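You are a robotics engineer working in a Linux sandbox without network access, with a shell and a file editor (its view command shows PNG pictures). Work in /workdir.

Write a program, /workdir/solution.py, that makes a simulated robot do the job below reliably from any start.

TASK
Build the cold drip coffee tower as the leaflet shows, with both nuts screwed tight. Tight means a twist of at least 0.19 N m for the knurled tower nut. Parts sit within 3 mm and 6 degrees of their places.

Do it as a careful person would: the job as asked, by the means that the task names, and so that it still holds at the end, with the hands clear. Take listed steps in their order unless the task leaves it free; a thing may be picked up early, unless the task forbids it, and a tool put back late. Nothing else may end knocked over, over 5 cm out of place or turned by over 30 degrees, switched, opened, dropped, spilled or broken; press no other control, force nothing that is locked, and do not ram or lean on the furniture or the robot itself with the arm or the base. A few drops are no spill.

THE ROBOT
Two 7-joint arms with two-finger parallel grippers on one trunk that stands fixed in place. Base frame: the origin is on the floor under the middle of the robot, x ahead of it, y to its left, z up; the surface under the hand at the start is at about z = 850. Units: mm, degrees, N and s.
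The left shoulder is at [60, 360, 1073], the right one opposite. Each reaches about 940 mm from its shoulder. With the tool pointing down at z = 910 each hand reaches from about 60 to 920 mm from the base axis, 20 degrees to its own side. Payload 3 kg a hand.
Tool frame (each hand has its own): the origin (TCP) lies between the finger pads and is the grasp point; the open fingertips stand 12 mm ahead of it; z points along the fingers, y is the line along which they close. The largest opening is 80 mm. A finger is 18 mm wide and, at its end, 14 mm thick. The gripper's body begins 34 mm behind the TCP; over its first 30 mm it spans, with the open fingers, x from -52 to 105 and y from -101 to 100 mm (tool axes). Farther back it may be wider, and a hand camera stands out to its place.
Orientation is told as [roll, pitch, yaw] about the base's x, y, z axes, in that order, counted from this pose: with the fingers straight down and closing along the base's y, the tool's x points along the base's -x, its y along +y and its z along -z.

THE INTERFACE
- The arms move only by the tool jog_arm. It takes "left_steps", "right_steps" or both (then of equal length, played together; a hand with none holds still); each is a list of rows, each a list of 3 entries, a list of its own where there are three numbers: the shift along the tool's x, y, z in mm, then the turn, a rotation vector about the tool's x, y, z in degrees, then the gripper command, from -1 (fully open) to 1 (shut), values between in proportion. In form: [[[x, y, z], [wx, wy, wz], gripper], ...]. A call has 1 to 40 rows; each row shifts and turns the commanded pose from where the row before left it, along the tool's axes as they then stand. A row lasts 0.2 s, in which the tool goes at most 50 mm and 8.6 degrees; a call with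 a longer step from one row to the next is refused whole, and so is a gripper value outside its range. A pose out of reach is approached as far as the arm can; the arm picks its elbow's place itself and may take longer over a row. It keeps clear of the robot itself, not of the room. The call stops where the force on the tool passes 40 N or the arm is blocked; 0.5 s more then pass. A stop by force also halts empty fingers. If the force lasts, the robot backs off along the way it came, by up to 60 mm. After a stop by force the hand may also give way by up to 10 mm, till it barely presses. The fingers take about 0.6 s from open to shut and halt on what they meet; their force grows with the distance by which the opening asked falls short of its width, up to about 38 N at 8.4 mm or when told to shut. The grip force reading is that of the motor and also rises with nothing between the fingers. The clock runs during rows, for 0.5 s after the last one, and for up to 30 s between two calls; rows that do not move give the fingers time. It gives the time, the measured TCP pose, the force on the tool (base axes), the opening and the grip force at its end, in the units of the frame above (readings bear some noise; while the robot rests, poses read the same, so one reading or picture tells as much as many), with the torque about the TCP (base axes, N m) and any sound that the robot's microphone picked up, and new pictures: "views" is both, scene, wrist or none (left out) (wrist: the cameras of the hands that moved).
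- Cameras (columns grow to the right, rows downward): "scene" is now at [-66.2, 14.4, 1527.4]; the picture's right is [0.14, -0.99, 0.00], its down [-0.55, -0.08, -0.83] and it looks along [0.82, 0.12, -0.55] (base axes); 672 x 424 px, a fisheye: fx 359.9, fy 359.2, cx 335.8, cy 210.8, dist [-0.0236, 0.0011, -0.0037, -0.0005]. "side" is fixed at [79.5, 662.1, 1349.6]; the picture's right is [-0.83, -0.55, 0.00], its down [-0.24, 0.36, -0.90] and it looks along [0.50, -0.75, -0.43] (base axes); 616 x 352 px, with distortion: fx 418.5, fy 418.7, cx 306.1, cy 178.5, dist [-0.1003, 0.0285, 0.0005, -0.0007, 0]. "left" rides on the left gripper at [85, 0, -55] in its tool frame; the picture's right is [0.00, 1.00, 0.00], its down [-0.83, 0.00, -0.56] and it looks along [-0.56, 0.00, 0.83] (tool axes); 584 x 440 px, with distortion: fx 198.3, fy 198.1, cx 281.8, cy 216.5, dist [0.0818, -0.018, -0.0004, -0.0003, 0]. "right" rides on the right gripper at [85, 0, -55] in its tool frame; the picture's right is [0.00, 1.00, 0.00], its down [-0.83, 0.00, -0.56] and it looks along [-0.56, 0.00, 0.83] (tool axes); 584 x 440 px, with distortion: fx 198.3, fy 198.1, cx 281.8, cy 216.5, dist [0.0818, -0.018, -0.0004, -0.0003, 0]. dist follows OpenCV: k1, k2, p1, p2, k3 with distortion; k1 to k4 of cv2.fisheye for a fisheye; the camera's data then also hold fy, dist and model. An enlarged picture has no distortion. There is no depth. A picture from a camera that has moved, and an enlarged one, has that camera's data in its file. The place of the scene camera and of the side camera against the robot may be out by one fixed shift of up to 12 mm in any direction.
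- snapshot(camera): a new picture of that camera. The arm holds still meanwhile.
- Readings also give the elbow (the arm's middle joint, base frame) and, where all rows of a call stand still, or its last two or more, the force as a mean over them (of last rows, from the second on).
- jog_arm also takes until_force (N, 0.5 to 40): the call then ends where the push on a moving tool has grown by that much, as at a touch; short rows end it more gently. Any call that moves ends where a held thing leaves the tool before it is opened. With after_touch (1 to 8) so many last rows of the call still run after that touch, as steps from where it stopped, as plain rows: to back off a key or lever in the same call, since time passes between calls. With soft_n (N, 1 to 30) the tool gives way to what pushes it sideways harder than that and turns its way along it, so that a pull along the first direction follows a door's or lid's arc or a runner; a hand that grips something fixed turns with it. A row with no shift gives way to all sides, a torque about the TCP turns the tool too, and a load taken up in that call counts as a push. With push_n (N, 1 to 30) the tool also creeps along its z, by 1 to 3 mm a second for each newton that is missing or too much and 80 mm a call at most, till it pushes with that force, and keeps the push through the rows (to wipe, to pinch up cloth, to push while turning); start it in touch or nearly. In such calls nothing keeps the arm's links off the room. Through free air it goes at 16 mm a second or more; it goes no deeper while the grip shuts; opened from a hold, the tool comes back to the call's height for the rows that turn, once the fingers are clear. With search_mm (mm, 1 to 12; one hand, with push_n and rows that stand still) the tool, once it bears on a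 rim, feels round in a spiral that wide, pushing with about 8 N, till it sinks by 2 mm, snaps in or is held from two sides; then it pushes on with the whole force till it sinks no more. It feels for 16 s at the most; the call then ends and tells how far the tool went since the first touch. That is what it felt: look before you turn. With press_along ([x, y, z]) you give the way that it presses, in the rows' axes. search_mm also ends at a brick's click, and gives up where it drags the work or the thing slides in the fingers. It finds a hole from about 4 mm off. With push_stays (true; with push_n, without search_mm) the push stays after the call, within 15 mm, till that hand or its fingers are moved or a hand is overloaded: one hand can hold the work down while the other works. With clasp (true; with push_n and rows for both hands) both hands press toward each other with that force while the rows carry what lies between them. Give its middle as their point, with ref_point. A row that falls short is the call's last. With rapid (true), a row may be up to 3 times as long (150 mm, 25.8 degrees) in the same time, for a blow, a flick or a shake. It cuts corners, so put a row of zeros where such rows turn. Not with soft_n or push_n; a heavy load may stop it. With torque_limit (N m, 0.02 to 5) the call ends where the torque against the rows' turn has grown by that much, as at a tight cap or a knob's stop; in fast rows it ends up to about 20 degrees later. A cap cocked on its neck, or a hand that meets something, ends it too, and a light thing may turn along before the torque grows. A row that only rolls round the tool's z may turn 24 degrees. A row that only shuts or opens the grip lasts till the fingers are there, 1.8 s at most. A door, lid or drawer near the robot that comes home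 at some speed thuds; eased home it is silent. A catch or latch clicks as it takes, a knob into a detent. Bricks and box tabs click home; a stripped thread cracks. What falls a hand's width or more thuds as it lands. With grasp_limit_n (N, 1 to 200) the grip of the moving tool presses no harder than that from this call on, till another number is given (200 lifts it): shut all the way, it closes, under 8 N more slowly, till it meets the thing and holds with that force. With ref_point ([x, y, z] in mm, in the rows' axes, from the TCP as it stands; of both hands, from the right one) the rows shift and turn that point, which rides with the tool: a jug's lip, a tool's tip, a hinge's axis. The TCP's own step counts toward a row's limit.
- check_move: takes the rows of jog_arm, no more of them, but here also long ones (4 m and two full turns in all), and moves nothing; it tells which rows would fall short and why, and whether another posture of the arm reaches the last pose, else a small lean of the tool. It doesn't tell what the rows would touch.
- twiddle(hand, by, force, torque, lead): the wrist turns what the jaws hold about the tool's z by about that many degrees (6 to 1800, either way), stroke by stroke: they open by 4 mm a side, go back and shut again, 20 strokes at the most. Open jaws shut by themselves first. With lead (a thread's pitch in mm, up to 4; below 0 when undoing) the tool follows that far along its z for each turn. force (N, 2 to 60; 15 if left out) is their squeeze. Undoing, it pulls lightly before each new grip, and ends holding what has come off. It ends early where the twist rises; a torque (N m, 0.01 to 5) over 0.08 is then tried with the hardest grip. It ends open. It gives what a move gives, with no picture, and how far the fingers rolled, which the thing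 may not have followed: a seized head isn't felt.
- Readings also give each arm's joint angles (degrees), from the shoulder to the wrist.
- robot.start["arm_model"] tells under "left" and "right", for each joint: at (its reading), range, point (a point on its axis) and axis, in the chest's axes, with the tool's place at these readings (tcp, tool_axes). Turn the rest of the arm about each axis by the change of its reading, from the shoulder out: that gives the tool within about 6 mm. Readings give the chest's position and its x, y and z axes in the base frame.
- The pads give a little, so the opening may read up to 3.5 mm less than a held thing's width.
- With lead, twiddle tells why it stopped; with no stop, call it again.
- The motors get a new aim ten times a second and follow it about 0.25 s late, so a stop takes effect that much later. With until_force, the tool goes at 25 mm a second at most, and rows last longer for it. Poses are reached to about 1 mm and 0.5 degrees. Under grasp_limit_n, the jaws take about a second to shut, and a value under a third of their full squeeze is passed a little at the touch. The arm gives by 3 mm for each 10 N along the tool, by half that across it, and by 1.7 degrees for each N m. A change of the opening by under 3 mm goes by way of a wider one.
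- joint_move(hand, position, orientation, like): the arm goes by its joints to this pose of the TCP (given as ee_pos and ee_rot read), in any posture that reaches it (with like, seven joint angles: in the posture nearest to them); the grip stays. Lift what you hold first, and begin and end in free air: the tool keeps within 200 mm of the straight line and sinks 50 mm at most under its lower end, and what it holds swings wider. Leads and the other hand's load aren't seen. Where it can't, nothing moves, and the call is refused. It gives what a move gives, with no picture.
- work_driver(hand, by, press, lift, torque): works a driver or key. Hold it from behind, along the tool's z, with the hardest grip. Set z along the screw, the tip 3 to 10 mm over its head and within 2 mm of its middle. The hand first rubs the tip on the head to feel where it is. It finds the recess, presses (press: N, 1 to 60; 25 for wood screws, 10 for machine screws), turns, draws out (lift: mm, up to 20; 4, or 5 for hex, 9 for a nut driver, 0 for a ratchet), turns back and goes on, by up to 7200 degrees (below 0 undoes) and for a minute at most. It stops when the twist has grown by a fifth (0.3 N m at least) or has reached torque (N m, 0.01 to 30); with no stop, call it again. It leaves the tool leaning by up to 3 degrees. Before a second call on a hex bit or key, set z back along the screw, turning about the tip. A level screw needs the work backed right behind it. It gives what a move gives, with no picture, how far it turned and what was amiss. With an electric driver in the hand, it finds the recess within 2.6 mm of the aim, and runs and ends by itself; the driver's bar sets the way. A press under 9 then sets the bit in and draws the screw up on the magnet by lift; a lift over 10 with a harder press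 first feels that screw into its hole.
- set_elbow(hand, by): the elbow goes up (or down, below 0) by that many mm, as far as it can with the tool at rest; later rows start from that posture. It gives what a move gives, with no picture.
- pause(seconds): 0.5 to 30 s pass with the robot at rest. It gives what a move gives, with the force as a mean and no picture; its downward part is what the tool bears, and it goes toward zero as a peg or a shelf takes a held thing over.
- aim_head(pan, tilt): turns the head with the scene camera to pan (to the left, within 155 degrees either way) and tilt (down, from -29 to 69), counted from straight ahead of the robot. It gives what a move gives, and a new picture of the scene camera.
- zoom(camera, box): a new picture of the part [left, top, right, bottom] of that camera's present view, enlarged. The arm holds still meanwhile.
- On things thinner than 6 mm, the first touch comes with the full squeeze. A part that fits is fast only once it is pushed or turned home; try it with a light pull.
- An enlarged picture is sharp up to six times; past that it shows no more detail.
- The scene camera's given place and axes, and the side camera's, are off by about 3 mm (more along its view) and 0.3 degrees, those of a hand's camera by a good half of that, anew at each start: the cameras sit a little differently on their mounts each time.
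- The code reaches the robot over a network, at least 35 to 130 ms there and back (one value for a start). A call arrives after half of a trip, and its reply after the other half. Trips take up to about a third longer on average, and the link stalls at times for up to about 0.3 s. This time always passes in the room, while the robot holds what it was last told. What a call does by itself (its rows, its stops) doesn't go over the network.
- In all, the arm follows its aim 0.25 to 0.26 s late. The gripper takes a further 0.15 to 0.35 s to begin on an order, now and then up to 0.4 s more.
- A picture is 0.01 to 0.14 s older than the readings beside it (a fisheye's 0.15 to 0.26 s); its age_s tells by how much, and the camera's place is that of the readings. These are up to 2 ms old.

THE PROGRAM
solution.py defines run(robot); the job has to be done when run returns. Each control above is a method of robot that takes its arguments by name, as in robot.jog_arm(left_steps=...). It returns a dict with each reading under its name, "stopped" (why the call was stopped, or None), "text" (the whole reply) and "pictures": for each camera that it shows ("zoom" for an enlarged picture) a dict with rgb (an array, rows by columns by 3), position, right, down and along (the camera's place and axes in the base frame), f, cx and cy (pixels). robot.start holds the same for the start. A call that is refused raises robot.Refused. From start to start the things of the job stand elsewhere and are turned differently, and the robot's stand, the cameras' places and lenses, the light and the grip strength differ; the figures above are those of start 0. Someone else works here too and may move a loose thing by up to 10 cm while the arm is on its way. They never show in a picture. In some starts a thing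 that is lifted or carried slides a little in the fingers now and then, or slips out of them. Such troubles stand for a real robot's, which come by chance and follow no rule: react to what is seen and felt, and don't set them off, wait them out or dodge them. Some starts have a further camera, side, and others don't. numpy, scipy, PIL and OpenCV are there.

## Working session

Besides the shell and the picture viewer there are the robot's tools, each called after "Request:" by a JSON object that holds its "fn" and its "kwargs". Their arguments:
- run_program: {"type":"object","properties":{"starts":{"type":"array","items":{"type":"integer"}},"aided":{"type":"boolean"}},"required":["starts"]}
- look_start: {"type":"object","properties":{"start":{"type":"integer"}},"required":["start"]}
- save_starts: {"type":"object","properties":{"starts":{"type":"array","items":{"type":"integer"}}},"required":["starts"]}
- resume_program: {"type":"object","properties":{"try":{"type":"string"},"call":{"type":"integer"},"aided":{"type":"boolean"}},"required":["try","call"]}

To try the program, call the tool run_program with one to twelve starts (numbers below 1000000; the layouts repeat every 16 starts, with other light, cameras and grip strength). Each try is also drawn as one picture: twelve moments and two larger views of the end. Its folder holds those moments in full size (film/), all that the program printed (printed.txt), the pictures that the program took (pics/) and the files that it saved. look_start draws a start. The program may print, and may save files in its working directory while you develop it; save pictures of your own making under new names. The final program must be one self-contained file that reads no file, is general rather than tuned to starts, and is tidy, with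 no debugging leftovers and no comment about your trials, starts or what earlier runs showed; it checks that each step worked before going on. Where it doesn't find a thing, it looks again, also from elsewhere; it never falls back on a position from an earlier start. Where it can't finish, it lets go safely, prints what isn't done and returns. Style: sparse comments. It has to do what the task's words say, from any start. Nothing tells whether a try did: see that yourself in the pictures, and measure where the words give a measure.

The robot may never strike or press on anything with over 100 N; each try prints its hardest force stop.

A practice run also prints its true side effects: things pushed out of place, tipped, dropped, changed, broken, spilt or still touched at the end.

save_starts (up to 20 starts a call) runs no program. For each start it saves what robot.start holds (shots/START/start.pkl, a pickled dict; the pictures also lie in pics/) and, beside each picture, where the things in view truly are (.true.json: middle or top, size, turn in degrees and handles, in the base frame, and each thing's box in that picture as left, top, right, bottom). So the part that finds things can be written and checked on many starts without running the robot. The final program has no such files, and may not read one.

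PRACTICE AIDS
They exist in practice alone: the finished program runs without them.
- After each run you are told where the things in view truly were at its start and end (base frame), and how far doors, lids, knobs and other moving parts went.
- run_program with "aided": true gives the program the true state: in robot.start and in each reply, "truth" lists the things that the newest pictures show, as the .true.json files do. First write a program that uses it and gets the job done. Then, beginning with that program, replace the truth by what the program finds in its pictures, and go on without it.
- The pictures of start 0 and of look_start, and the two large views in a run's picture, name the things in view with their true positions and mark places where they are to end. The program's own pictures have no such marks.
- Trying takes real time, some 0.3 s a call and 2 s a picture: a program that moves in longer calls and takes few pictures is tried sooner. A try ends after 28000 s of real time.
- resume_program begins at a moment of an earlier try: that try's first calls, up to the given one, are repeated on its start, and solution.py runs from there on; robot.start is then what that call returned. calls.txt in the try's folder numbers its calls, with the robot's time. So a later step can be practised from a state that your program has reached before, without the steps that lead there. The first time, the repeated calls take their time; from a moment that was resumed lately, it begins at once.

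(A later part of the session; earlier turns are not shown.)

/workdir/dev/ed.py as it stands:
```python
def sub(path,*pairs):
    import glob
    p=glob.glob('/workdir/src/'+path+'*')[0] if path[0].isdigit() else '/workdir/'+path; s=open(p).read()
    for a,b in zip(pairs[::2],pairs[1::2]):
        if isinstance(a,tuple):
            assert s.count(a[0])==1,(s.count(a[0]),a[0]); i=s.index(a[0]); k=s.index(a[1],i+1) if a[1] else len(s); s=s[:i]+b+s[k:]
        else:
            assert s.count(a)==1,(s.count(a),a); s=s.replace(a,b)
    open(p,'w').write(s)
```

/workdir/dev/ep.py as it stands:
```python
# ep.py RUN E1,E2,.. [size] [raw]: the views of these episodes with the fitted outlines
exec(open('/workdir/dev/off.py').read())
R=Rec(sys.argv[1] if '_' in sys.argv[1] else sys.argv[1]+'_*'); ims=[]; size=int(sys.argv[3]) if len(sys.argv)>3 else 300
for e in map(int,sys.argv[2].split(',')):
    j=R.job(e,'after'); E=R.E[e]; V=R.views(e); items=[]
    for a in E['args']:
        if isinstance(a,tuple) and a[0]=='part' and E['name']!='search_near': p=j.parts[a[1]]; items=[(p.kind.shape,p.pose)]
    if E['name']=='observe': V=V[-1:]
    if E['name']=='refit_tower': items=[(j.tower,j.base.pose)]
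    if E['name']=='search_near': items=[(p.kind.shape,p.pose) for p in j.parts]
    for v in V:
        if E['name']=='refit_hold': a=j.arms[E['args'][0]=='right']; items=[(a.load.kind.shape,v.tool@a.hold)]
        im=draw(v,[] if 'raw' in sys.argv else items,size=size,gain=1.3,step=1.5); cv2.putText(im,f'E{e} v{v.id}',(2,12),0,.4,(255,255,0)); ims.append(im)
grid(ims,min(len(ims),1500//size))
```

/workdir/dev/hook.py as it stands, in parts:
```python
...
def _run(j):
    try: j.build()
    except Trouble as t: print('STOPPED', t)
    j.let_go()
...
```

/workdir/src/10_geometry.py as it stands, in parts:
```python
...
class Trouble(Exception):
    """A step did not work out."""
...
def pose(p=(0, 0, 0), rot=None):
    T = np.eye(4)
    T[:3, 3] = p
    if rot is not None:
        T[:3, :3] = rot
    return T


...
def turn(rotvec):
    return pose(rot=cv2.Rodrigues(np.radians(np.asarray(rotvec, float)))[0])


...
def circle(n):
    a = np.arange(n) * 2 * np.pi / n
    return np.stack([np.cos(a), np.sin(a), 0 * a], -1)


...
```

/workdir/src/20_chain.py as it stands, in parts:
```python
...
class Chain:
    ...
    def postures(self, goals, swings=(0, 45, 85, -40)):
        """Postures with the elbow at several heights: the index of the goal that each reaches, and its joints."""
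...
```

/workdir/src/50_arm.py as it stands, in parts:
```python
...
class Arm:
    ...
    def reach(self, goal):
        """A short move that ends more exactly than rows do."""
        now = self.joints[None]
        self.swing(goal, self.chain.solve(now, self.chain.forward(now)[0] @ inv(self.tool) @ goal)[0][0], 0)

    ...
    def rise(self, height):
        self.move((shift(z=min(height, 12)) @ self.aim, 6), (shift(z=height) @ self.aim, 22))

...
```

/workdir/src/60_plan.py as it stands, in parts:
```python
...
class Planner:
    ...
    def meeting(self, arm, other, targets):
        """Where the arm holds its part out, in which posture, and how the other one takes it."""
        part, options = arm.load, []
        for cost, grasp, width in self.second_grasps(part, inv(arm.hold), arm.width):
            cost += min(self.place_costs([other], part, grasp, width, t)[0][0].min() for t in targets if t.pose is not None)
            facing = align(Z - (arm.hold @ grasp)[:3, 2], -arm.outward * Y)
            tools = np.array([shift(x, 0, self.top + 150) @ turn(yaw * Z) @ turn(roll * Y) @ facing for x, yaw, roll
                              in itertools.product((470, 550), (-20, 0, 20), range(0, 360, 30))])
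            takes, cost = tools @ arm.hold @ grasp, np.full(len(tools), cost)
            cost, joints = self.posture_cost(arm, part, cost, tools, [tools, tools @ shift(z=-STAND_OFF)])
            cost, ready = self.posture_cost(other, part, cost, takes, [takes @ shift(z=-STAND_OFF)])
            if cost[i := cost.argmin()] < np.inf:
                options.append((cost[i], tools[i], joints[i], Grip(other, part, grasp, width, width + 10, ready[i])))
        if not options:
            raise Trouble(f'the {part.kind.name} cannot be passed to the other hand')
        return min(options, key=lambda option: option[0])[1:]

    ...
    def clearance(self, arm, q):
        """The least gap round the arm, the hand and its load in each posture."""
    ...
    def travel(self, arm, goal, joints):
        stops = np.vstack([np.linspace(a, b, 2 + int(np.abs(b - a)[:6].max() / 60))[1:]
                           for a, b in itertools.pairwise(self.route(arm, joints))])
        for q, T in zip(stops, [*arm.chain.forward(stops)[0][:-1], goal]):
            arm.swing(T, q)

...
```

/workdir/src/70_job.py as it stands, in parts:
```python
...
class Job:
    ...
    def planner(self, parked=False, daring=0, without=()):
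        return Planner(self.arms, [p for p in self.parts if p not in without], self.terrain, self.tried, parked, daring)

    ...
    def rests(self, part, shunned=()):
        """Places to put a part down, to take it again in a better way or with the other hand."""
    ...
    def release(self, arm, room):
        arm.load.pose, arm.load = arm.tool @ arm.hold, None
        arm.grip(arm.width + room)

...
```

```bash
cd /workdir; cat dev/build.py; cat > /tmp/e.py <<'E'
exec(open('/workdir/dev/ed.py').read())
sub('60','(-20, 0, 20), range(0, 360, 30))','(-20, 0, 20), range(15, 360, 30))')
E
python3 /tmp/e.py
cat > dev/sab.py <<'E'
# practice only: drops parts on purpose to exercise the recovery
rg = np.random.default_rng(int(abs(j.arms[0].tool[:3, 3]).sum() * 10)); done = set(); carry0 = Job.carry
def carry(j, step, rg=rg, done=done, carry0=carry0):
    arm = j.carrier; part = arm.load
    if step not in done and part.kind.name == step.name:
        done.add(step); u = rg.random()
        if u < P_TILT:
            pl = j.planner(); tall = part.kind.shape.height > 45; slant = rg.uniform(25, 45) if 'shelf' in step.name else rg.uniform(55, 80) if tall else rg.uniform(85, 125)
            spots = [t.pose[:3, 3] for t in j.rests(part)]; spots = list({tuple(s): s for s in spots}.values())
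            tools = np.array([pose(s + (70 + max(0, slant - 60) * 2.2 + 40 * tall) * Z) @ S @ turn(k * slant * Y) @ DOWN for s in spots for S in SPINS for k in (1, -1)])
            idx, q = arm.chain.postures(tools); ok = np.flatnonzero(pl.clearance(arm, q) > 12) if len(q) else []
            if len(ok):
                i = ok[np.argmin(np.abs(q[ok] - arm.joints).sum(1) * rg.uniform(.5, 1, len(ok)))]; pl.travel(arm, tools[idx[i]], q[i])
                j.release(arm, 40); arm.rise(30); arm.lost = part; raise Trouble(f'TEST DROP {step.name} {slant:.0f}')
        elif u < P_TILT + P_TOWER:
            arm, target, tool = carry0(j, step)
            if target.tilt is None:
                arm.reach(pose(rg.uniform(8, 35) * circle(12)[rg.integers(12)]) @ arm.aim); j.release(arm, 40); arm.lost = part; raise Trouble(f'TEST DROP {step.name} on tower')
    return carry0(j, step)
Job.carry = carry
_run(j)
E
```

```text
# build.py            -> final solution.py
# build.py dev        -> with logging hook
# build.py dev RUN E  -> resume state from episode E (a fit_in) of runs/RUN ; optional 4th arg: file with code run instead of j.build()
import sys,glob,pickle,base64,zlib
s=''.join(open(f).read() for f in sorted(glob.glob('/workdir/src/*.py')))
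if len(sys.argv)>1:
    R=None; X=None
    if len(sys.argv)>3:
        d='/workdir/runs/'+sys.argv[2]; E,T=pickle.load(open(d+'/episodes.pkl','rb')); e=E[int(sys.argv[3])]
        R=base64.b64encode(zlib.compress(pickle.dumps(dict(n=e['n'],state=e['before'],terrain=T,start=pickle.load(open(d+'/start.pkl','rb')))))).decode(); print('resume at call',e['n'],e['name'],e['args'])
    if sys.argv[-1].endswith('.py'): X=open(sys.argv[-1]).read()
    s+=f'\n_RESUME = {R!r}\n_EXTRA = {X!r}\n'+open('/workdir/dev/hook.py').read()
compile(s,'solution.py','exec'); open('/workdir/solution.py','w').write(s)
```

```bash
cd /workdir; sed -i '1a global P_TILT, P_TOWER\nP_TILT, P_TOWER = 0.45, 0.0' dev/sab.py; python3 dev/build.py dev dev/sab.py; df -h /workdir | tail -1
```

```text
/dev/vda        252G  6.0G   76G   8% /
```

Request:
{"fn": "run_program", "kwargs": {"starts": [0,1,3,4,5,6,7,8], "aided": true}}

```text
start 0: the program ran to its end; ended at 1436 s after 757 calls; force stops 0; side effects: none; picture: runs/029_start0/film.png
truly, at the start (base frame, mm): tower base middle [513.0, -92.0, 979.0], turned 20.0 degrees; glass carafe middle [765.0, -240.0, 886.0], turned 10.0 degrees; carafe funnel middle [687.0, -112.0, 858.0], turned -34.0 degrees; brass column middle [695.0, 240.0, 908.0], turned -90.0 degrees; brass column middle [695.0, 190.0, 908.0], turned -90.0 degrees; brass column middle [695.0, 140.0, 908.0], turned -90.0 degrees; brass column middle [695.0, 90.0, 908.0], turned -90.0 degrees; dark shelf middle [615.0, 165.0, 873.0], turned -90.0 degrees; pale shelf middle [525.0, 165.0, 873.0], turned -90.0 degrees; grounds glass middle [574.0, -308.0, 894.0], turned -14.0 degrees; filter disc middle [682.0, -437.0, 874.0], turned -88.0 degrees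; drip spreader middle [820.0, -105.0, 858.0], turned -83.0 degrees; drip valve middle [485.0, -253.0, 882.0], turned -180.0 degrees; tank bung middle [465.0, 235.0, 864.0], turned 109.0 degrees; water tank middle [610.0, -224.0, 904.0], turned -45.0 degrees; tank lid middle [566.0, -413.0, 870.0], turned -123.0 degrees
truly, at the end (base frame, mm): tower base middle [514.0, -93.0, 979.0], turned 21.0 degrees; glass carafe middle [515.0, -94.0, 910.0], turned 43.0 degrees; carafe funnel middle [514.0, -94.0, 947.0], turned 167.0 degrees; brass column middle [457.0, -115.0, 1034.0], turned -74.0 degrees; brass column middle [572.0, -71.0, 1034.0], turned -114.0 degrees; brass column middle [456.0, -115.0, 924.0], turned -69.0 degrees; brass column middle [572.0, -71.0, 924.0], turned 47.0 degrees; dark shelf middle [514.0, -93.0, 979.0], turned -160.0 degrees; pale shelf middle [515.0, -93.0, 1089.0], turned -159.0 degrees; grounds glass middle [514.0, -93.0, 1010.0], turned 22.0 degrees; filter disc middle [515.0, -94.0, 1012.0], turned -53.0 degrees; drip spreader middle [514.0, -94.0, 1047.0], turned -62.0 degrees; drip valve middle [485.0, -253.0, 882.0], turned -180.0 degrees; tank bung middle [465.0, 235.0, 864.0], turned 109.0 degrees; water tank middle [610.0, -224.0, 904.0], turned -44.0 degrees; tank lid middle [566.0, -413.0, 870.0], turned -123.0 degrees
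TEST DROP carafe 67; trying again
TEST DROP column 64; trying again
TEST DROP column 72; trying again
TEST DROP column 79; trying again
the hand met something on its way to the column; trying again
the hand met something on its way to the column; trying again
the hand met something on its way to the column; trying again
the hand met something on its way to the column; trying again
TEST DROP nut 117; trying again
the nut cannot be gripped where it was seen; trying again
the nut cannot be gripped where it was seen; trying again
the nut cannot be gripped where it was seen; trying again
the nut cannot be gripped where it was seen; trying again
the nut cannot be gripped where it was seen; trying again
the nut cannot be gripped where it was seen; trying again
the nut cannot be gripped where it was seen; trying again
the nut cannot be gripped where it was seen; trying again
the nut cannot be gripped where it was seen; trying again
the nut cannot be gripped where it was seen; trying again
the nut cannot be gripped where it was seen; trying again
the nut cannot be gripped where it was seen; trying again
the nut cannot be gripped where it was seen; trying again
STOPPED the nut could not be built in
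built 12 calls 757 t 1436 pics 226 cpu 271 real 2225 mem ['488', '229']

start 1: the program ran to its end; ended at 947 s after 552 calls; force stops 11, the hardest at 75 N; side effects: none; picture: runs/029_start1/film.png
truly, at the start (base frame, mm): tower base middle [627.0, 26.0, 979.0], turned 4.0 degrees; glass carafe middle [747.0, -223.0, 886.0], turned -150.0 degrees; carafe funnel middle [418.0, -57.0, 858.0], turned 19.0 degrees; brass column middle [645.0, 290.0, 908.0], turned -90.0 degrees; brass column middle [645.0, 240.0, 908.0], turned -90.0 degrees; brass column middle [645.0, 190.0, 908.0], turned -90.0 degrees; brass column middle [645.0, 140.0, 908.0], turned -90.0 degrees; dark shelf middle [565.0, 215.0, 873.0], turned -90.0 degrees; pale shelf middle [475.0, 215.0, 873.0], turned -90.0 degrees; grounds glass middle [473.0, -324.0, 894.0], turned -167.0 degrees; filter disc middle [740.0, -99.0, 874.0], turned -155.0 degrees; drip spreader middle [418.0, 38.0, 858.0], turned 6.0 degrees; drip valve middle [398.0, -189.0, 882.0], turned 39.0 degrees; tank bung middle [568.0, 359.0, 856.0], turned 97.0 degrees; water tank middle [639.0, -85.0, 896.0], turned 61.0 degrees; tank lid middle [648.0, -361.0, 870.0], turned -145.0 degrees
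truly, at the end (base frame, mm): tower base middle [642.0, 113.0, 983.0], turned -64.0 degrees; glass carafe middle [640.0, 117.0, 915.0], turned 137.0 degrees; carafe funnel middle [641.0, 114.0, 952.0], turned -3.0 degrees; brass column middle [668.0, 61.0, 925.0], turned -164.0 degrees; brass column middle [576.0, -121.0, 857.0], turned 83.0 degrees; brass column middle [614.0, 171.0, 932.0], turned 111.0 degrees; brass column middle [669.0, 55.0, 1035.0], turned -133.0 degrees; dark shelf middle [641.0, 114.0, 984.0], turned 116.0 degrees; pale shelf middle [493.0, 231.0, 873.0], turned -83.0 degrees; grounds glass middle [442.0, -162.0, 883.0], turned 174.0 degrees; filter disc middle [606.0, -233.0, 871.0], turned 135.0 degrees; drip spreader middle [635.0, -185.0, 866.0], turned 5.0 degrees; drip valve middle [400.0, -209.0, 872.0], turned 32.0 degrees; tank bung middle [569.0, 366.0, 856.0], turned 103.0 degrees; water tank middle [642.0, -123.0, 888.0], turned -13.0 degrees; tank lid middle [648.0, -361.0, 870.0], turned -145.0 degrees
TEST DROP column 64; trying again
TEST DROP grounds glass 68; trying again
TEST DROP filter 57; trying again
the hand met something on its way to the column; trying again
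the hand met something on its way to the column; trying again
the right arm was stopped: stopped (right hand): the force on the tool passed its limit at 40 N (the readings are from after the stop); the commanded pose is now the measured one; trying again
the left arm was stopped: stopped (left hand): the force on the tool passed its limit at 40 N (the readings are from after the stop); the commanded pose is now the measured one; trying again
the right arm was stopped: stopped (right hand): the force on the tool passed its limit at 75 N (the readings are from after the stop); the commanded pose is now the measured one; trying again
the left arm was stopped: stopped (left hand): the force on the tool passed its limit at 40 N (the readings are from after the stop); the commanded pose is now the measured one; trying again
the right arm was stopped: stopped (right hand): the force on the tool passed its limit at 40 N (the readings are from after the stop); the commanded pose is now the measured one; trying again
the left arm was stopped: stopped (left hand): the force on the tool passed its limit at 41 N (the readings are from after the stop); the commanded pose is now the measured one; trying again
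the right arm was stopped: stopped (right hand): the force on the tool passed its limit at 40 N (the readings are from after the stop); the commanded pose is now the measured one; trying again
the left arm was stopped: stopped (left hand): the force on the tool passed its limit at 52 N (the readings are from after the stop); the commanded pose is now the measured one; trying again
the hand met something on its way to the column; trying again
the hand met something on its way to the column; trying again
the right arm was stopped: stopped (right hand): the force on the tool passed its limit at 40 N (the readings are from after the stop); the commanded pose is now the measured one; trying again
STOPPED the column could not be built in
built 9 calls 552 t 947 pics 149 cpu 295 real 1584 mem ['519', '255']

start 3: the program ran to its end; ended at 941 s after 815 calls; force stops 0; side effects: drip carafe broken; picture: runs/029_start3/film.png
truly, at the start (base frame, mm): tower base middle [620.0, -63.0, 979.0], turned -1.0 degrees; glass carafe middle [774.0, -4.0, 886.0], turned -17.0 degrees; carafe funnel middle [809.0, -114.0, 858.0], turned -121.0 degrees; brass column middle [745.0, 240.0, 908.0], turned -90.0 degrees; brass column middle [745.0, 190.0, 908.0], turned -90.0 degrees; brass column middle [745.0, 140.0, 908.0], turned -90.0 degrees; brass column middle [745.0, 90.0, 908.0], turned -90.0 degrees; dark shelf middle [665.0, 165.0, 873.0], turned -90.0 degrees; pale shelf middle [575.0, 165.0, 873.0], turned -90.0 degrees; grounds glass middle [664.0, -334.0, 894.0], turned 61.0 degrees; filter disc middle [577.0, -345.0, 882.0], turned 88.0 degrees; drip spreader middle [595.0, -174.0, 863.0], turned 0.0 degrees; drip valve middle [465.0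, -278.0, 875.0], turned -123.0 degrees; tank bung middle [520.0, 299.0, 856.0], turned -153.0 degrees; water tank middle [858.0, -287.0, 896.0], turned -176.0 degrees; tank lid middle [637.0, -431.0, 864.0], turned 164.0 degrees
truly, at the end (base frame, mm): tower base middle [620.0, -63.0, 979.0], turned -1.0 degrees; glass carafe middle [8184.0, -8352.0, -59994.0], turned 56.0 degrees; carafe funnel middle [809.0, -114.0, 858.0], turned -121.0 degrees; brass column middle [745.0, 240.0, 908.0], turned -90.0 degrees; brass column middle [745.0, 190.0, 908.0], turned -90.0 degrees; brass column middle [745.0, 140.0, 908.0], turned -90.0 degrees; brass column middle [745.0, 90.0, 908.0], turned -90.0 degrees; dark shelf middle [665.0, 165.0, 873.0], turned -90.0 degrees; pale shelf middle [575.0, 165.0, 873.0], turned -90.0 degrees; grounds glass middle [664.0, -334.0, 894.0], turned 61.0 degrees; filter disc middle [577.0, -345.0, 882.0], turned 88.0 degrees; drip spreader middle [595.0, -174.0, 863.0], turned 0.0 degrees; drip valve middle [465.0, -278.0, 875.0], turned -123.0 degrees; tank bung middle [520.0, 299.0, 856.0], turned -153.0 degrees; water tank middle [858.0, -287.0, 896.0], turned -176.0 degrees; tank lid middle [637.0, -431.0, 864.0], turned 164.0 degrees
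TEST DROP carafe 60; trying again
STOPPED the carafe could not be built in
built 0 calls 815 t 941 pics 609 cpu 583 real 2000 mem ['502', '211']

start 4: the program ran to its end; ended at 1418 s after 873 calls; force stops 0; side effects: none; picture: runs/029_start4/film.png
truly, at the start (base frame, mm): tower base middle [513.0, 20.0, 979.0], turned 99.0 degrees; glass carafe middle [678.0, 102.0, 886.0], turned 89.0 degrees; carafe funnel middle [355.0, -7.0, 858.0], turned -153.0 degrees; brass column middle [645.0, 340.0, 908.0], turned -90.0 degrees; brass column middle [645.0, 290.0, 908.0], turned -90.0 degrees; brass column middle [645.0, 240.0, 908.0], turned -90.0 degrees; brass column middle [645.0, 190.0, 908.0], turned -90.0 degrees; dark shelf middle [565.0, 265.0, 873.0], turned -90.0 degrees; pale shelf middle [475.0, 265.0, 873.0], turned -90.0 degrees; grounds glass middle [448.0, -186.0, 894.0], turned -155.0 degrees; filter disc middle [402.0, -284.0, 882.0], turned 120.0 degrees; drip spreader middle [699.0, -21.0, 858.0], turned -159.0 degrees; drip valve middle [398.0, -99.0, 882.0], turned 90.0 degrees; tank bung middle [458.0, 477.0, 856.0], turned 147.0 degrees; water tank middle [768.0, -210.0, 896.0], turned 63.0 degrees; tank lid middle [640.0, -330.0, 864.0], turned 12.0 degrees
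truly, at the end (base frame, mm): tower base middle [513.0, 20.0, 979.0], turned 99.0 degrees; glass carafe middle [513.0, 20.0, 910.0], turned 54.0 degrees; carafe funnel middle [513.0, 19.0, 947.0], turned -159.0 degrees; brass column middle [503.0, 80.0, 924.0], turned 175.0 degrees; brass column middle [523.0, -41.0, 1034.0], turned 134.0 degrees; brass column middle [523.0, -42.0, 924.0], turned -155.0 degrees; brass column middle [502.0, 80.0, 1034.0], turned -111.0 degrees; dark shelf middle [513.0, 19.0, 979.0], turned -81.0 degrees; pale shelf middle [512.0, 20.0, 1089.0], turned -81.0 degrees; grounds glass middle [513.0, 19.0, 1010.0], turned -116.0 degrees; filter disc middle [512.0, 20.0, 1012.0], turned 173.0 degrees; drip spreader middle [512.0, 18.0, 1047.0], turned -75.0 degrees; drip valve middle [520.0, 22.0, 1094.0], turned 98.0 degrees; tank bung middle [512.0, 21.0, 1110.0], turned 172.0 degrees; water tank middle [512.0, 20.0, 1150.0], turned 87.0 degrees; tank lid middle [512.0, 20.0, 1202.0], turned 6.0 degrees
TEST DROP column 61; trying again
TEST DROP column 78; trying again
TEST DROP valve 62; trying again
the lid slipped out of the fingers; trying again
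TEST DROP lid 108; trying again
built 17 calls 873 t 1418 pics 245 cpu 125 real 2649 mem ['495', '237']

start 5: the program ran to its end; ended at 1570 s after 1193 calls; force stops 1, the hardest at 40 N; side effects: none; picture: runs/029_start5/film.png
truly, at the start (base frame, mm): tower base middle [494.0, -106.0, 979.0], turned -89.0 degrees; glass carafe middle [705.0, -363.0, 886.0], turned 102.0 degrees; carafe funnel middle [637.0, -61.0, 858.0], turned 5.0 degrees; brass column middle [589.0, 191.0, 908.0], turned -90.0 degrees; brass column middle [589.0, 141.0, 908.0], turned -90.0 degrees; brass column middle [589.0, 91.0, 908.0], turned -90.0 degrees; brass column middle [589.0, 41.0, 908.0], turned -90.0 degrees; dark shelf middle [509.0, 116.0, 873.0], turned -90.0 degrees; pale shelf middle [419.0, 116.0, 873.0], turned -90.0 degrees; grounds glass middle [502.0, -363.0, 894.0], turned -90.0 degrees; filter disc middle [690.0, -224.0, 874.0], turned -174.0 degrees; drip spreader middle [306.0, -160.0, 858.0], turned 31.0 degrees; drip valve middle [326.0, -281.0, 872.0], turned 140.0 degrees; tank bung middle [386.0, -125.0, 856.0], turned -172.0 degrees; water tank middle [550.0, -478.0, 896.0], turned 67.0 degrees; tank lid middle [363.0, -438.0, 871.0], turned 42.0 degrees
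truly, at the end (base frame, mm): tower base middle [494.0, -106.0, 979.0], turned -89.0 degrees; glass carafe middle [494.0, -107.0, 910.0], turned 147.0 degrees; carafe funnel middle [494.0, -107.0, 947.0], turned 9.0 degrees; brass column middle [493.0, -44.0, 924.0], turned -29.0 degrees; brass column middle [493.0, -44.0, 1034.0], turned -58.0 degrees; brass column middle [495.0, -168.0, 924.0], turned -94.0 degrees; brass column middle [562.0, -298.0, 865.0], turned 172.0 degrees; dark shelf middle [494.0, -106.0, 979.0], turned -89.0 degrees; pale shelf middle [494.0, -106.0, 1082.0], turned -89.0 degrees; grounds glass middle [493.0, -106.0, 1010.0], turned 121.0 degrees; filter disc middle [492.0, -106.0, 1012.0], turned -174.0 degrees; drip spreader middle [493.0, -106.0, 1047.0], turned -135.0 degrees; drip valve middle [327.0, -281.0, 872.0], turned 140.0 degrees; tank bung middle [363.0, -132.0, 856.0], turned -169.0 degrees; water tank middle [550.0, -478.0, 896.0], turned 67.0 degrees; tank lid middle [363.0, -438.0, 871.0], turned 42.0 degrees
TEST DROP funnel 120; trying again
TEST DROP column 68; trying again
TEST DROP column 79; trying again
the hand met something on its way to the column; trying again
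TEST DROP grounds glass 61; trying again
TEST DROP spreader 107; trying again
the right arm cannot go there: it found no way there; nothing moved; trying again
the right arm cannot go there: it found no way there; nothing moved; trying again
the right arm cannot go there: it found no way there; nothing moved; trying again
the left arm was stopped: stopped (left hand): the force on the tool passed its limit at 40 N (the readings are from after the stop); the commanded pose is now the measured one; trying again
STOPPED the pale shelf could not be built in
built 10 calls 1183 t 1570 pics 379 cpu 244 real 2536 mem ['503', '215']

start 6: the program ran to its end; ended at 1788 s after 1039 calls; force stops 0; side effects: none; picture: runs/029_start6/film.png
truly, at the start (base frame, mm): tower base middle [648.0, -10.0, 979.0], turned -178.0 degrees; glass carafe middle [848.0, 114.0, 886.0], turned 85.0 degrees; carafe funnel middle [705.0, -182.0, 866.0], turned -55.0 degrees; brass column middle [743.0, 285.0, 908.0], turned -92.0 degrees; brass column middle [742.0, 235.0, 908.0], turned -92.0 degrees; brass column middle [740.0, 185.0, 908.0], turned -92.0 degrees; brass column middle [738.0, 135.0, 908.0], turned -92.0 degrees; dark shelf middle [661.0, 212.0, 873.0], turned -92.0 degrees; pale shelf middle [571.0, 215.0, 873.0], turned -92.0 degrees; grounds glass middle [704.0, -307.0, 894.0], turned 112.0 degrees; filter disc middle [828.0, -86.0, 874.0], turned -29.0 degrees; drip spreader middle [586.0, -115.0, 862.0], turned 100.0 degrees; drip valve middle [477.0, -329.0, 869.0], turned 80.0 degrees; tank bung middle [482.0, -52.0, 856.0], turned -89.0 degrees; water tank middle [859.0, -315.0, 896.0], turned 45.0 degrees; tank lid middle [588.0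, -205.0, 871.0], turned 31.0 degrees
truly, at the end (base frame, mm): tower base middle [649.0, -11.0, 979.0], turned 179.0 degrees; glass carafe middle [649.0, -11.0, 910.0], turned 25.0 degrees; carafe funnel middle [650.0, -11.0, 947.0], turned -25.0 degrees; brass column middle [710.0, -12.0, 1034.0], turned 52.0 degrees; brass column middle [587.0, -11.0, 924.0], turned -78.0 degrees; brass column middle [711.0, -12.0, 924.0], turned -92.0 degrees; brass column middle [587.0, -10.0, 1034.0], turned -107.0 degrees; dark shelf middle [649.0, -11.0, 979.0], turned 180.0 degrees; pale shelf middle [648.0, -11.0, 1089.0], turned 179.0 degrees; grounds glass middle [649.0, -11.0, 1010.0], turned 127.0 degrees; filter disc middle [650.0, -10.0, 1012.0], turned -59.0 degrees; drip spreader middle [649.0, -11.0, 1047.0], turned 84.0 degrees; drip valve middle [649.0, -4.0, 1094.0], turned 180.0 degrees; tank bung middle [649.0, -11.0, 1110.0], turned -74.0 degrees; water tank middle [649.0, -11.0, 1150.0], turned 74.0 degrees; tank lid middle [649.0, -11.0, 1202.0], turned 45.0 degrees
TEST DROP funnel 93; trying again
TEST DROP column 72; trying again
TEST DROP spreader 109; trying again
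the spreader cannot be gripped where it was seen; trying again
the hand met something on its way to the column; trying again
the hand met something on its way to the column; trying again
the hand met something on its way to the column; trying again
the hand met something on its way to the column; trying again
TEST DROP nut 104; trying again
TEST DROP valve 75; trying again
built 17 calls 1038 t 1788 pics 263 cpu 211 real 3412 mem ['511', '243']

start 7: the program ran to its end; ended at 1519 s after 844 calls; force stops 0; side effects: none; picture: runs/029_start7/film.png
truly, at the start (base frame, mm): tower base middle [612.0, 26.0, 979.0], turned -86.0 degrees; glass carafe middle [868.0, -90.0, 886.0], turned 142.0 degrees; carafe funnel middle [616.0, -154.0, 866.0], turned 61.0 degrees; brass column middle [695.0, 340.0, 908.0], turned -90.0 degrees; brass column middle [695.0, 290.0, 908.0], turned -90.0 degrees; brass column middle [695.0, 240.0, 908.0], turned -90.0 degrees; brass column middle [695.0, 190.0, 908.0], turned -90.0 degrees; dark shelf middle [615.0, 265.0, 873.0], turned -90.0 degrees; pale shelf middle [525.0, 265.0, 873.0], turned -90.0 degrees; grounds glass middle [499.0, 41.0, 886.0], turned 139.0 degrees; filter disc middle [419.0, -13.0, 874.0], turned -147.0 degrees; drip spreader middle [483.0, -195.0, 866.0], turned -135.0 degrees; drip valve middle [527.0, -286.0, 882.0], turned 150.0 degrees; tank bung middle [806.0, 178.0, 856.0], turned -140.0 degrees; water tank middle [705.0, -288.0, 904.0], turned -36.0 degrees; tank lid middle [764.0, -9.0, 863.0], turned -140.0 degrees
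truly, at the end (base frame, mm): tower base middle [612.0, 26.0, 979.0], turned -88.0 degrees; glass carafe middle [612.0, 26.0, 910.0], turned 129.0 degrees; carafe funnel middle [613.0, 25.0, 947.0], turned 33.0 degrees; brass column middle [610.0, 88.0, 1034.0], turned -117.0 degrees; brass column middle [614.0, -37.0, 1034.0], turned -125.0 degrees; brass column middle [614.0, -36.0, 924.0], turned -28.0 degrees; brass column middle [610.0, 87.0, 924.0], turned -101.0 degrees; dark shelf middle [613.0, 25.0, 979.0], turned -88.0 degrees; pale shelf middle [613.0, 26.0, 1089.0], turned -88.0 degrees; grounds glass middle [613.0, 25.0, 1010.0], turned 141.0 degrees; filter disc middle [613.0, 24.0, 1012.0], turned -115.0 degrees; drip spreader middle [613.0, 25.0, 1047.0], turned -13.0 degrees; drip valve middle [605.0, 25.0, 1094.0], turned -90.0 degrees; tank bung middle [613.0, 25.0, 1110.0], turned -138.0 degrees; water tank middle [613.0, 25.0, 1150.0], turned -4.0 degrees; tank lid middle [613.0, 25.0, 1202.0], turned -123.0 degrees
TEST DROP filter 60; trying again
TEST DROP spreader 96; trying again
TEST DROP nut 100; trying again
TEST DROP valve 76; trying again
built 17 calls 844 t 1519 pics 233 cpu 144 real 2901 mem ['495', '242']

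start 8: the program ran to its end; ended at 1879 s after 1278 calls; force stops 0; side effects: none; picture: runs/029_start8/film.png
truly, at the start (base frame, mm): tower base middle [617.0, 31.0, 979.0], turned -92.0 degrees; glass carafe middle [855.0, -240.0, 886.0], turned -149.0 degrees; carafe funnel middle [716.0, -120.0, 866.0], turned -79.0 degrees; brass column middle [745.0, 340.0, 908.0], turned -90.0 degrees; brass column middle [745.0, 290.0, 908.0], turned -90.0 degrees; brass column middle [745.0, 240.0, 908.0], turned -90.0 degrees; brass column middle [745.0, 190.0, 908.0], turned -90.0 degrees; dark shelf middle [665.0, 265.0, 873.0], turned -90.0 degrees; pale shelf middle [575.0, 265.0, 873.0], turned -90.0 degrees; grounds glass middle [884.0, -151.0, 886.0], turned 117.0 degrees; filter disc middle [765.0, 28.0, 874.0], turned 88.0 degrees; drip spreader middle [596.0, -294.0, 866.0], turned 82.0 degrees; drip valve middle [459.0, -168.0, 868.0], turned -20.0 degrees; tank bung middle [500.0, 453.0, 856.0], turned -144.0 degrees; water tank middle [731.0, -297.0, 904.0], turned 26.0 degrees; tank lid middle [506.0, -19.0, 863.0], turned -67.0 degrees
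truly, at the end (base frame, mm): tower base middle [617.0, 31.0, 979.0], turned -92.0 degrees; glass carafe middle [617.0, 31.0, 910.0], turned -56.0 degrees; carafe funnel middle [618.0, 31.0, 947.0], turned -140.0 degrees; brass column middle [619.0, 93.0, 924.0], turned -151.0 degrees; brass column middle [745.0, 290.0, 908.0], turned -90.0 degrees; brass column middle [616.0, -31.0, 924.0], turned -121.0 degrees; brass column middle [745.0, 190.0, 908.0], turned -90.0 degrees; dark shelf middle [618.0, 31.0, 979.0], turned -92.0 degrees; pale shelf middle [575.0, 265.0, 873.0], turned -90.0 degrees; grounds glass middle [618.0, 31.0, 1010.0], turned 101.0 degrees; filter disc middle [641.0, -169.0, 871.0], turned 174.0 degrees; drip spreader middle [596.0, -294.0, 866.0], turned 82.0 degrees; drip valve middle [459.0, -168.0, 868.0], turned -20.0 degrees; tank bung middle [500.0, 453.0, 856.0], turned -144.0 degrees; water tank middle [731.0, -297.0, 904.0], turned 26.0 degrees; tank lid middle [504.0, -17.0, 863.0], turned -67.0 degrees
TEST DROP carafe 61; trying again
TEST DROP funnel 100; trying again
TEST DROP column 68; trying again
TEST DROP filter 78; trying again
STOPPED the filter could not be built in
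built 6 calls 1278 t 1879 pics 762 cpu 1039 real 3510 mem ['517', '314']
```

```bash
cd /workdir; dev/lg 029_start1 | awk '/TEST DROP filter/{f=1} f' | grep -v refit | head -40
```

```text
 358 465.4 ! fit_in Trouble('TEST DROP filter 57')
 368 478.7 < search_near 
 368 478.7 > fit_in E111 ('step' 6 'filter')
 368 478.7 < choose_grip right part [451. -175.3 878.5] lean 106.8 yaw 175.0 grasp [-9.7 1. 44.8] lean 105.0 yaw 173.8 tool [495. -163. 874.9] lean 148.2 yaw -164.4 q [22. 23.
 371 490.9 < observe True d[-0.15 -0.02 0.54] r[-0.34 1.27 0.04] [450.9 -175.3 879.1] lean 108.1 yaw 176.4 TE [-0.3 0.1 -0.4] tilt 108 yaw 17.0
 373 494.1 < observe True d[-0.4 -0.1 -2.12] r[-0.06 -0.18 0.09] [450.5 -175.5 876.9] lean 108.0 yaw 176.6 TE [0.1 0.1 1.6] tilt 108 yaw 17.0
 400 522.9 < inspect True [-0.6 -1.8 137.9] lean 0.0 yaw -0.0 TE [-0.6 -1.8 -0.2] tilt 0 yaw -77.0
 400 522.9 > fit_in E125 ('step' 7 'spreader')
 400 522.9 < choose_grip right part [417.7 37.4 849.9] lean 0.1 yaw -0.0 grasp [0. 0. 19.2] lean 180.0 yaw -30.0 tool [417.7 37.4 869.1] lean 179.9 yaw -30.0 q [48. 7. 0. 129.
 403 527.1 < observe True d[0.39 0.5 0.34] r[-0.05 0.03 0.] [418.1 37.9 850.2] lean 0.0 yaw -0.0 TE [-0.1 0.1 -0.2] tilt 0 yaw 6.0
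 405 530.3 < observe True d[-0.02 0.04 -0.3] r[0.05 0.08 0.] [418.1 37.9 849.9] lean 0.1 yaw -0.0 TE [-0.1 0.1 0.1] tilt 0 yaw 6.0
 428 556.2 < inspect True [0.2 -1.2 190.2] lean 0.0 yaw -0.0 TE [0.4 0.3 -0.3] tilt 0 yaw -5.0
 428 556.2 > fit_in E139 ('step' 8 'column')
 428 556.2 < choose_grip left part [644.6 139.8 858.] lean 0.0 yaw -0.0 grasp [-0.4 0.7 97.9] lean 165.0 yaw 120.0 tool [644.3 140.5 955.9] lean 165.0 yaw 120.0 q [15. 7. 3. 1
 432 563.0 < observe True d[0.72 -0.44 -0.37] r[-0.04 0.01 -0.] [645.3 139.4 857.7] lean 0.1 yaw -0.0 TE [-0.4 0.6 0.3] tilt 0 yaw -90.0
 434 566.2 < observe True d[-0.17 0.32 0.14] r[0.05 -0.01 0.] [645.2 139.7 857.8] lean 0.0 yaw -0.0 TE [-0.2 0.3 0.2] tilt 0 yaw -90.0
 465 594.6 < inspect True [62.1 -0.4 134.3] lean 0.0 yaw 0.0 TE [-0.6 0.4 0.8] tilt 0 yaw -101.0
 465 594.6 > fit_in E153 ('step' 9 'column')
 465 594.6 < choose_grip right part [625.9 -119.3 857.2] lean 90.3 yaw 2.8 grasp [-8.1 -4.7 91.1] lean 135.0 yaw -150.0 tool [535.1 -110.2 864.8] lean 127.5 yaw 23.9 q [56. 9.
 470 603.0 < observe True d[0.44 -0.28 -0.5] r[0.03 0.58 -0.15] [626.3 -119.6 856.6] lean 89.7 yaw 170.6 TE [-0.4 0. 0.1] tilt 90 yaw 87.0
 472 606.2 < observe True d[-0.1 0.07 -0.25] r[0.24 0.25 -0.12] [626.2 -119.5 856.4] lean 89.4 yaw 151.9 TE [-0.3 -0.2 0.1] tilt 90 yaw 87.0
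 474 609.6 ! pick Trouble('the hand met something on its way to the column')
 474 609.6 ! fit_in Trouble('the hand met something on its way to the column')
 474 609.6 > fit_in E159 ('step' 9 'column')
 474 609.6 < choose_grip left part [626.2 -119.5 856.4] lean 89.4 yaw 151.9 grasp [-8.1 -4.7 91.1] lean 135.0 yaw -149.7 tool [535.6 -110. 865.4] lean 128.3 yaw 23.3 q [32. 18
 481 620.7 < observe True d[-1.76 2.46 5.25] r[-0.57 -6.02 3.52] [624.5 -117.1 861.7] lean 95.5 yaw -1.4 TE [1.3 0.5 0.1] tilt 90 yaw 87.0
 483 625.0 ! pick Trouble('the hand met something on its way to the column')
 483 625.0 ! fit_in Trouble('the hand met something on its way to the column')
 483 625.0 > fit_in E164 ('step' 9 'column')
 483 625.0 < choose_grip right part [624.5 -117.1 861.7] lean 95.5 yaw -1.4 grasp [-4.7 -8.1 97.1] lean 135.0 yaw -120.2 tool [527.3 -109.8 857.] lean 106.5 yaw 42.9 q [32. 28
 489 635.6 ! pick Trouble('the right arm was stopped: stopped (right hand): the force on the tool passed its limit at 40 N (the readings are from after the stop); the commande
 489 635.6 ! fit_in Trouble('the right arm was stopped: stopped (right hand): the force on the tool passed its limit at 40 N (the readings are from after the stop); the comman
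 489 635.6 > fit_in E168 ('step' 9 'column')
 489 635.6 < choose_grip left part [624.5 -117.1 861.7] lean 95.5 yaw -1.4 grasp [-5.9 -5.8 97.6] lean 150.0 yaw -135.2 tool [526.7 -112. 858.2] lean 105.6 yaw 54.8 q [37. 24.
 494 647.7 ! pick Trouble('the left arm was stopped: stopped (left hand): the force on the tool passed its limit at 40 N (the readings are from after the stop); the commanded 
 494 647.7 ! fit_in Trouble('the left arm was stopped: stopped (left hand): the force on the tool passed its limit at 40 N (the readings are from after the stop); the commande
 494 647.7 > fit_in E172 ('step' 9 'column')
 494 647.7 < choose_grip right part [624.5 -117.1 861.7] lean 95.5 yaw -1.4 grasp [-3.7 -7.9 91.5] lean 145.0 yaw -115.2 tool [533. -109.9 856.6] lean 99.4 yaw 54.5 q [64. 27.
 499 663.7 ! pick Trouble('the right arm was stopped: stopped (right hand): the force on the tool passed its limit at 75 N (the readings are from after the stop); the commande
 499 663.7 ! fit_in Trouble('the right arm was stopped: stopped (right hand): the force on the tool passed its limit at 75 N (the readings are from after the stop); the comman
```

```bash
cd /workdir; W=150 dev/lg 029_start1 466 500 | grep -E ' \. |fit '; python3 dev/ep.py 029_start1 156,157,162 490
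```

```text
 466 597.5 . joint l 0 [581.9 326.0 1308.8] [-0.7 -7.1 -35.6] F [-0.2 0.5 -0.9] T [-0.01 0.02 0.0] w 24.0 
 467 599.1 . joint l 0 [360.1 479.8 1290.1] [-0.1 0.0 0.0] F [0.4 0.9 -0.1] T [0.01 -0.01 0.03] w 24.0 
 468 601.1 . joint r 0 [523.6 -371.8 1121.6] [-12.7 34.0 74.2] F [-0.3 0.7 0.9] T [-0.01 -0.04 0.02] w 61.7 
 469 603.0 . joint r 0 [479.9 -79.0 913.2] [39.4 38.1 -156.2] F [0.0 0.5 0.1] T [0.01 0.0 -0.01] w 61.7 
 470 603.0 fit column 1.20
 471 606.2 . jog_a r 12 {'uf': 4} [510.9 -96.5 887.5] [39.1 37.7 -156.4] F [0.3 0.0 0.4] T [0.0 0.03 -0.03] w 29.7 
 472 606.2 fit column 1.31
 473 607.8 . jog_a r 10 {'uf': 4} [518.9 -99.8 882.3] [37.9 37.2 -156.8] F [-0.6 -0.1 -0.1] T [-0.04 0.02 0.0] w 29.7 stopped in row 5 (right hand): t
 474 609.6 . jog_a r 6 [479.2 -79.0 913.5] [39.7 38.2 -156.0] F [0.0 -0.5 -0.2] T [-0.01 0.0 -0.01] w 29.7 
 475 612.3 . joint r 0 [522.5 -373.9 1123.3] [-12.5 34.3 73.9] F [-0.3 -0.2 0.9] T [0.05 0.01 -0.02] w 29.7 
 476 614.3 . joint r 0 [359.6 -480.0 1290.0] [-0.1 -0.1 -0.1] F [0.1 1.3 1.0] T [-0.04 -0.01 0.01] w 29.7 
 477 615.8 . joint l 0 [465.9 412.1 1298.7] [37.7 4.8 -43.0] F [1.1 -0.9 0.5] T [-0.01 -0.02 -0.01] w 24.0 
 478 617.4 . joint l 0 [484.2 181.6 1307.8] [62.2 33.3 -92.9] F [-0.7 -0.1 0.6] T [0.06 0.0 0.0] w 24.0 
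 479 619.0 . joint l 0 [540.8 28.6 1152.6] [57.9 43.1 -117.4] F [-1.3 0.6 0.3] T [0.01 0.01 -0.02] w 24.0 
 480 620.7 . joint l 0 [481.1 -78.8 914.5] [39.3 37.2 -156.3] F [0.8 0.2 -0.2] T [0.0 0.03 0.0] w 24.0 
 481 620.7 fit column 1.24
 482 623.7 . jog_a l 13 {'uf': 4} [500.5 -98.9 887.2] [42.7 42.3 -150.9] F [-0.4 1.2 1.4] T [0.15 0.07 0.05] w 28.9 stopped in row 12 (left hand): the
 483 625.0 . jog_a l 4 [480.5 -79.2 915.2] [39.7 37.3 -156.0] F [0.0 0.3 0.5] T [0.01 -0.02 -0.01] w 28.9 
 484 627.7 . joint l 0 [540.7 30.4 1152.1] [57.9 43.7 -116.9] F [1.0 -0.2 -0.9] T [-0.02 0.03 0.02] w 28.9 
 485 629.3 . joint l 0 [483.4 182.7 1307.7] [62.4 33.4 -92.3] F [0.0 0.0 0.4] T [-0.05 -0.03 -0.01] w 28.9 
 486 630.7 . joint l 0 [464.6 413.1 1298.0] [38.0 4.9 -42.8] F [0.2 -0.5 0.1] T [0.01 -0.01 0.03] w 28.9 
 487 632.2 . joint l 0 [359.9 480.3 1290.4] [0.0 0.0 0.1] F [0.4 0.4 0.5] T [-0.02 -0.02 0.01] w 28.9 
 488 633.9 . joint r 0 [500.2 -362.4 1103.9] [8.5 52.3 88.3] F [-0.3 0.0 -0.2] T [-0.05 -0.01 0.01] w 29.7 
 489 635.6 . joint r 0 [499.9 -115.5 923.2] [69.7 34.0 -153.0] F [0.2 0.1 -0.1] T [0.0 0.03 0.0] w 29.7 stopped (right hand): the force on the tool pa
 490 640.5 . joint r 0 [490.7 -380.3 1120.1] [2.8 48.4 76.7] F [0.3 0.3 0.8] T [0.05 0.01 -0.02] w 29.7 
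 491 642.3 . joint r 0 [359.7 -479.8 1290.3] [-0.1 -0.2 -0.1] F [0.6 0.4 -0.2] T [-0.02 0.0 0.01] w 29.7 
 492 644.1 . joint l 0 [498.9 469.0 1201.0] [46.5 19.1 -11.9] F [-0.8 -0.6 -0.4] T [0.02 0.0 -0.03] w 28.9 
 493 646.0 . joint l 0 [620.2 231.3 1089.1] [77.9 31.6 -51.6] F [0.3 -0.6 0.4] T [0.04 -0.03 0.0] w 28.9 
 494 647.7 . joint l 0 [510.2 -40.5 920.9] [73.2 41.3 -109.9] F [0.3 0.2 0.0] T [0.04 0.03 -0.03] w 28.9 stopped (left hand): the force on the tool pa
 495 656.4 . joint l 0 [615.7 271.7 1108.1] [75.3 29.9 -45.5] F [-0.5 -0.5 0.7] T [0.02 0.0 0.01] w 28.9 
 496 658.2 . joint l 0 [487.7 475.2 1204.7] [43.5 18.2 -10.6] F [0.4 0.0 0.1] T [-0.02 -0.04 -0.02] w 28.9 
 497 659.9 . joint l 0 [360.2 479.7 1289.6] [0.0 0.0 0.0] F [0.5 0.1 -0.2] T [0.01 0.0 0.0] w 28.9 
 498 661.9 . joint r 0 [506.6 -357.8 1086.9] [5.6 49.6 88.8] F [0.6 -0.3 -0.2] T [0.01 -0.01 0.05] w 29.7 
 499 663.7 . joint r 0 [505.0 -124.1 929.6] [77.4 37.1 -143.3] F [0.5 0.4 0.5] T [0.08 0.07 0.02] w 29.7 stopped (right hand): the force on the tool p
 500 673.3 . joint r 0 [493.6 -385.2 1110.4] [0.5 45.6 76.1] F [-0.4 1.0 0.6] T [-0.02 0.05 -0.02] w 29.7 
```

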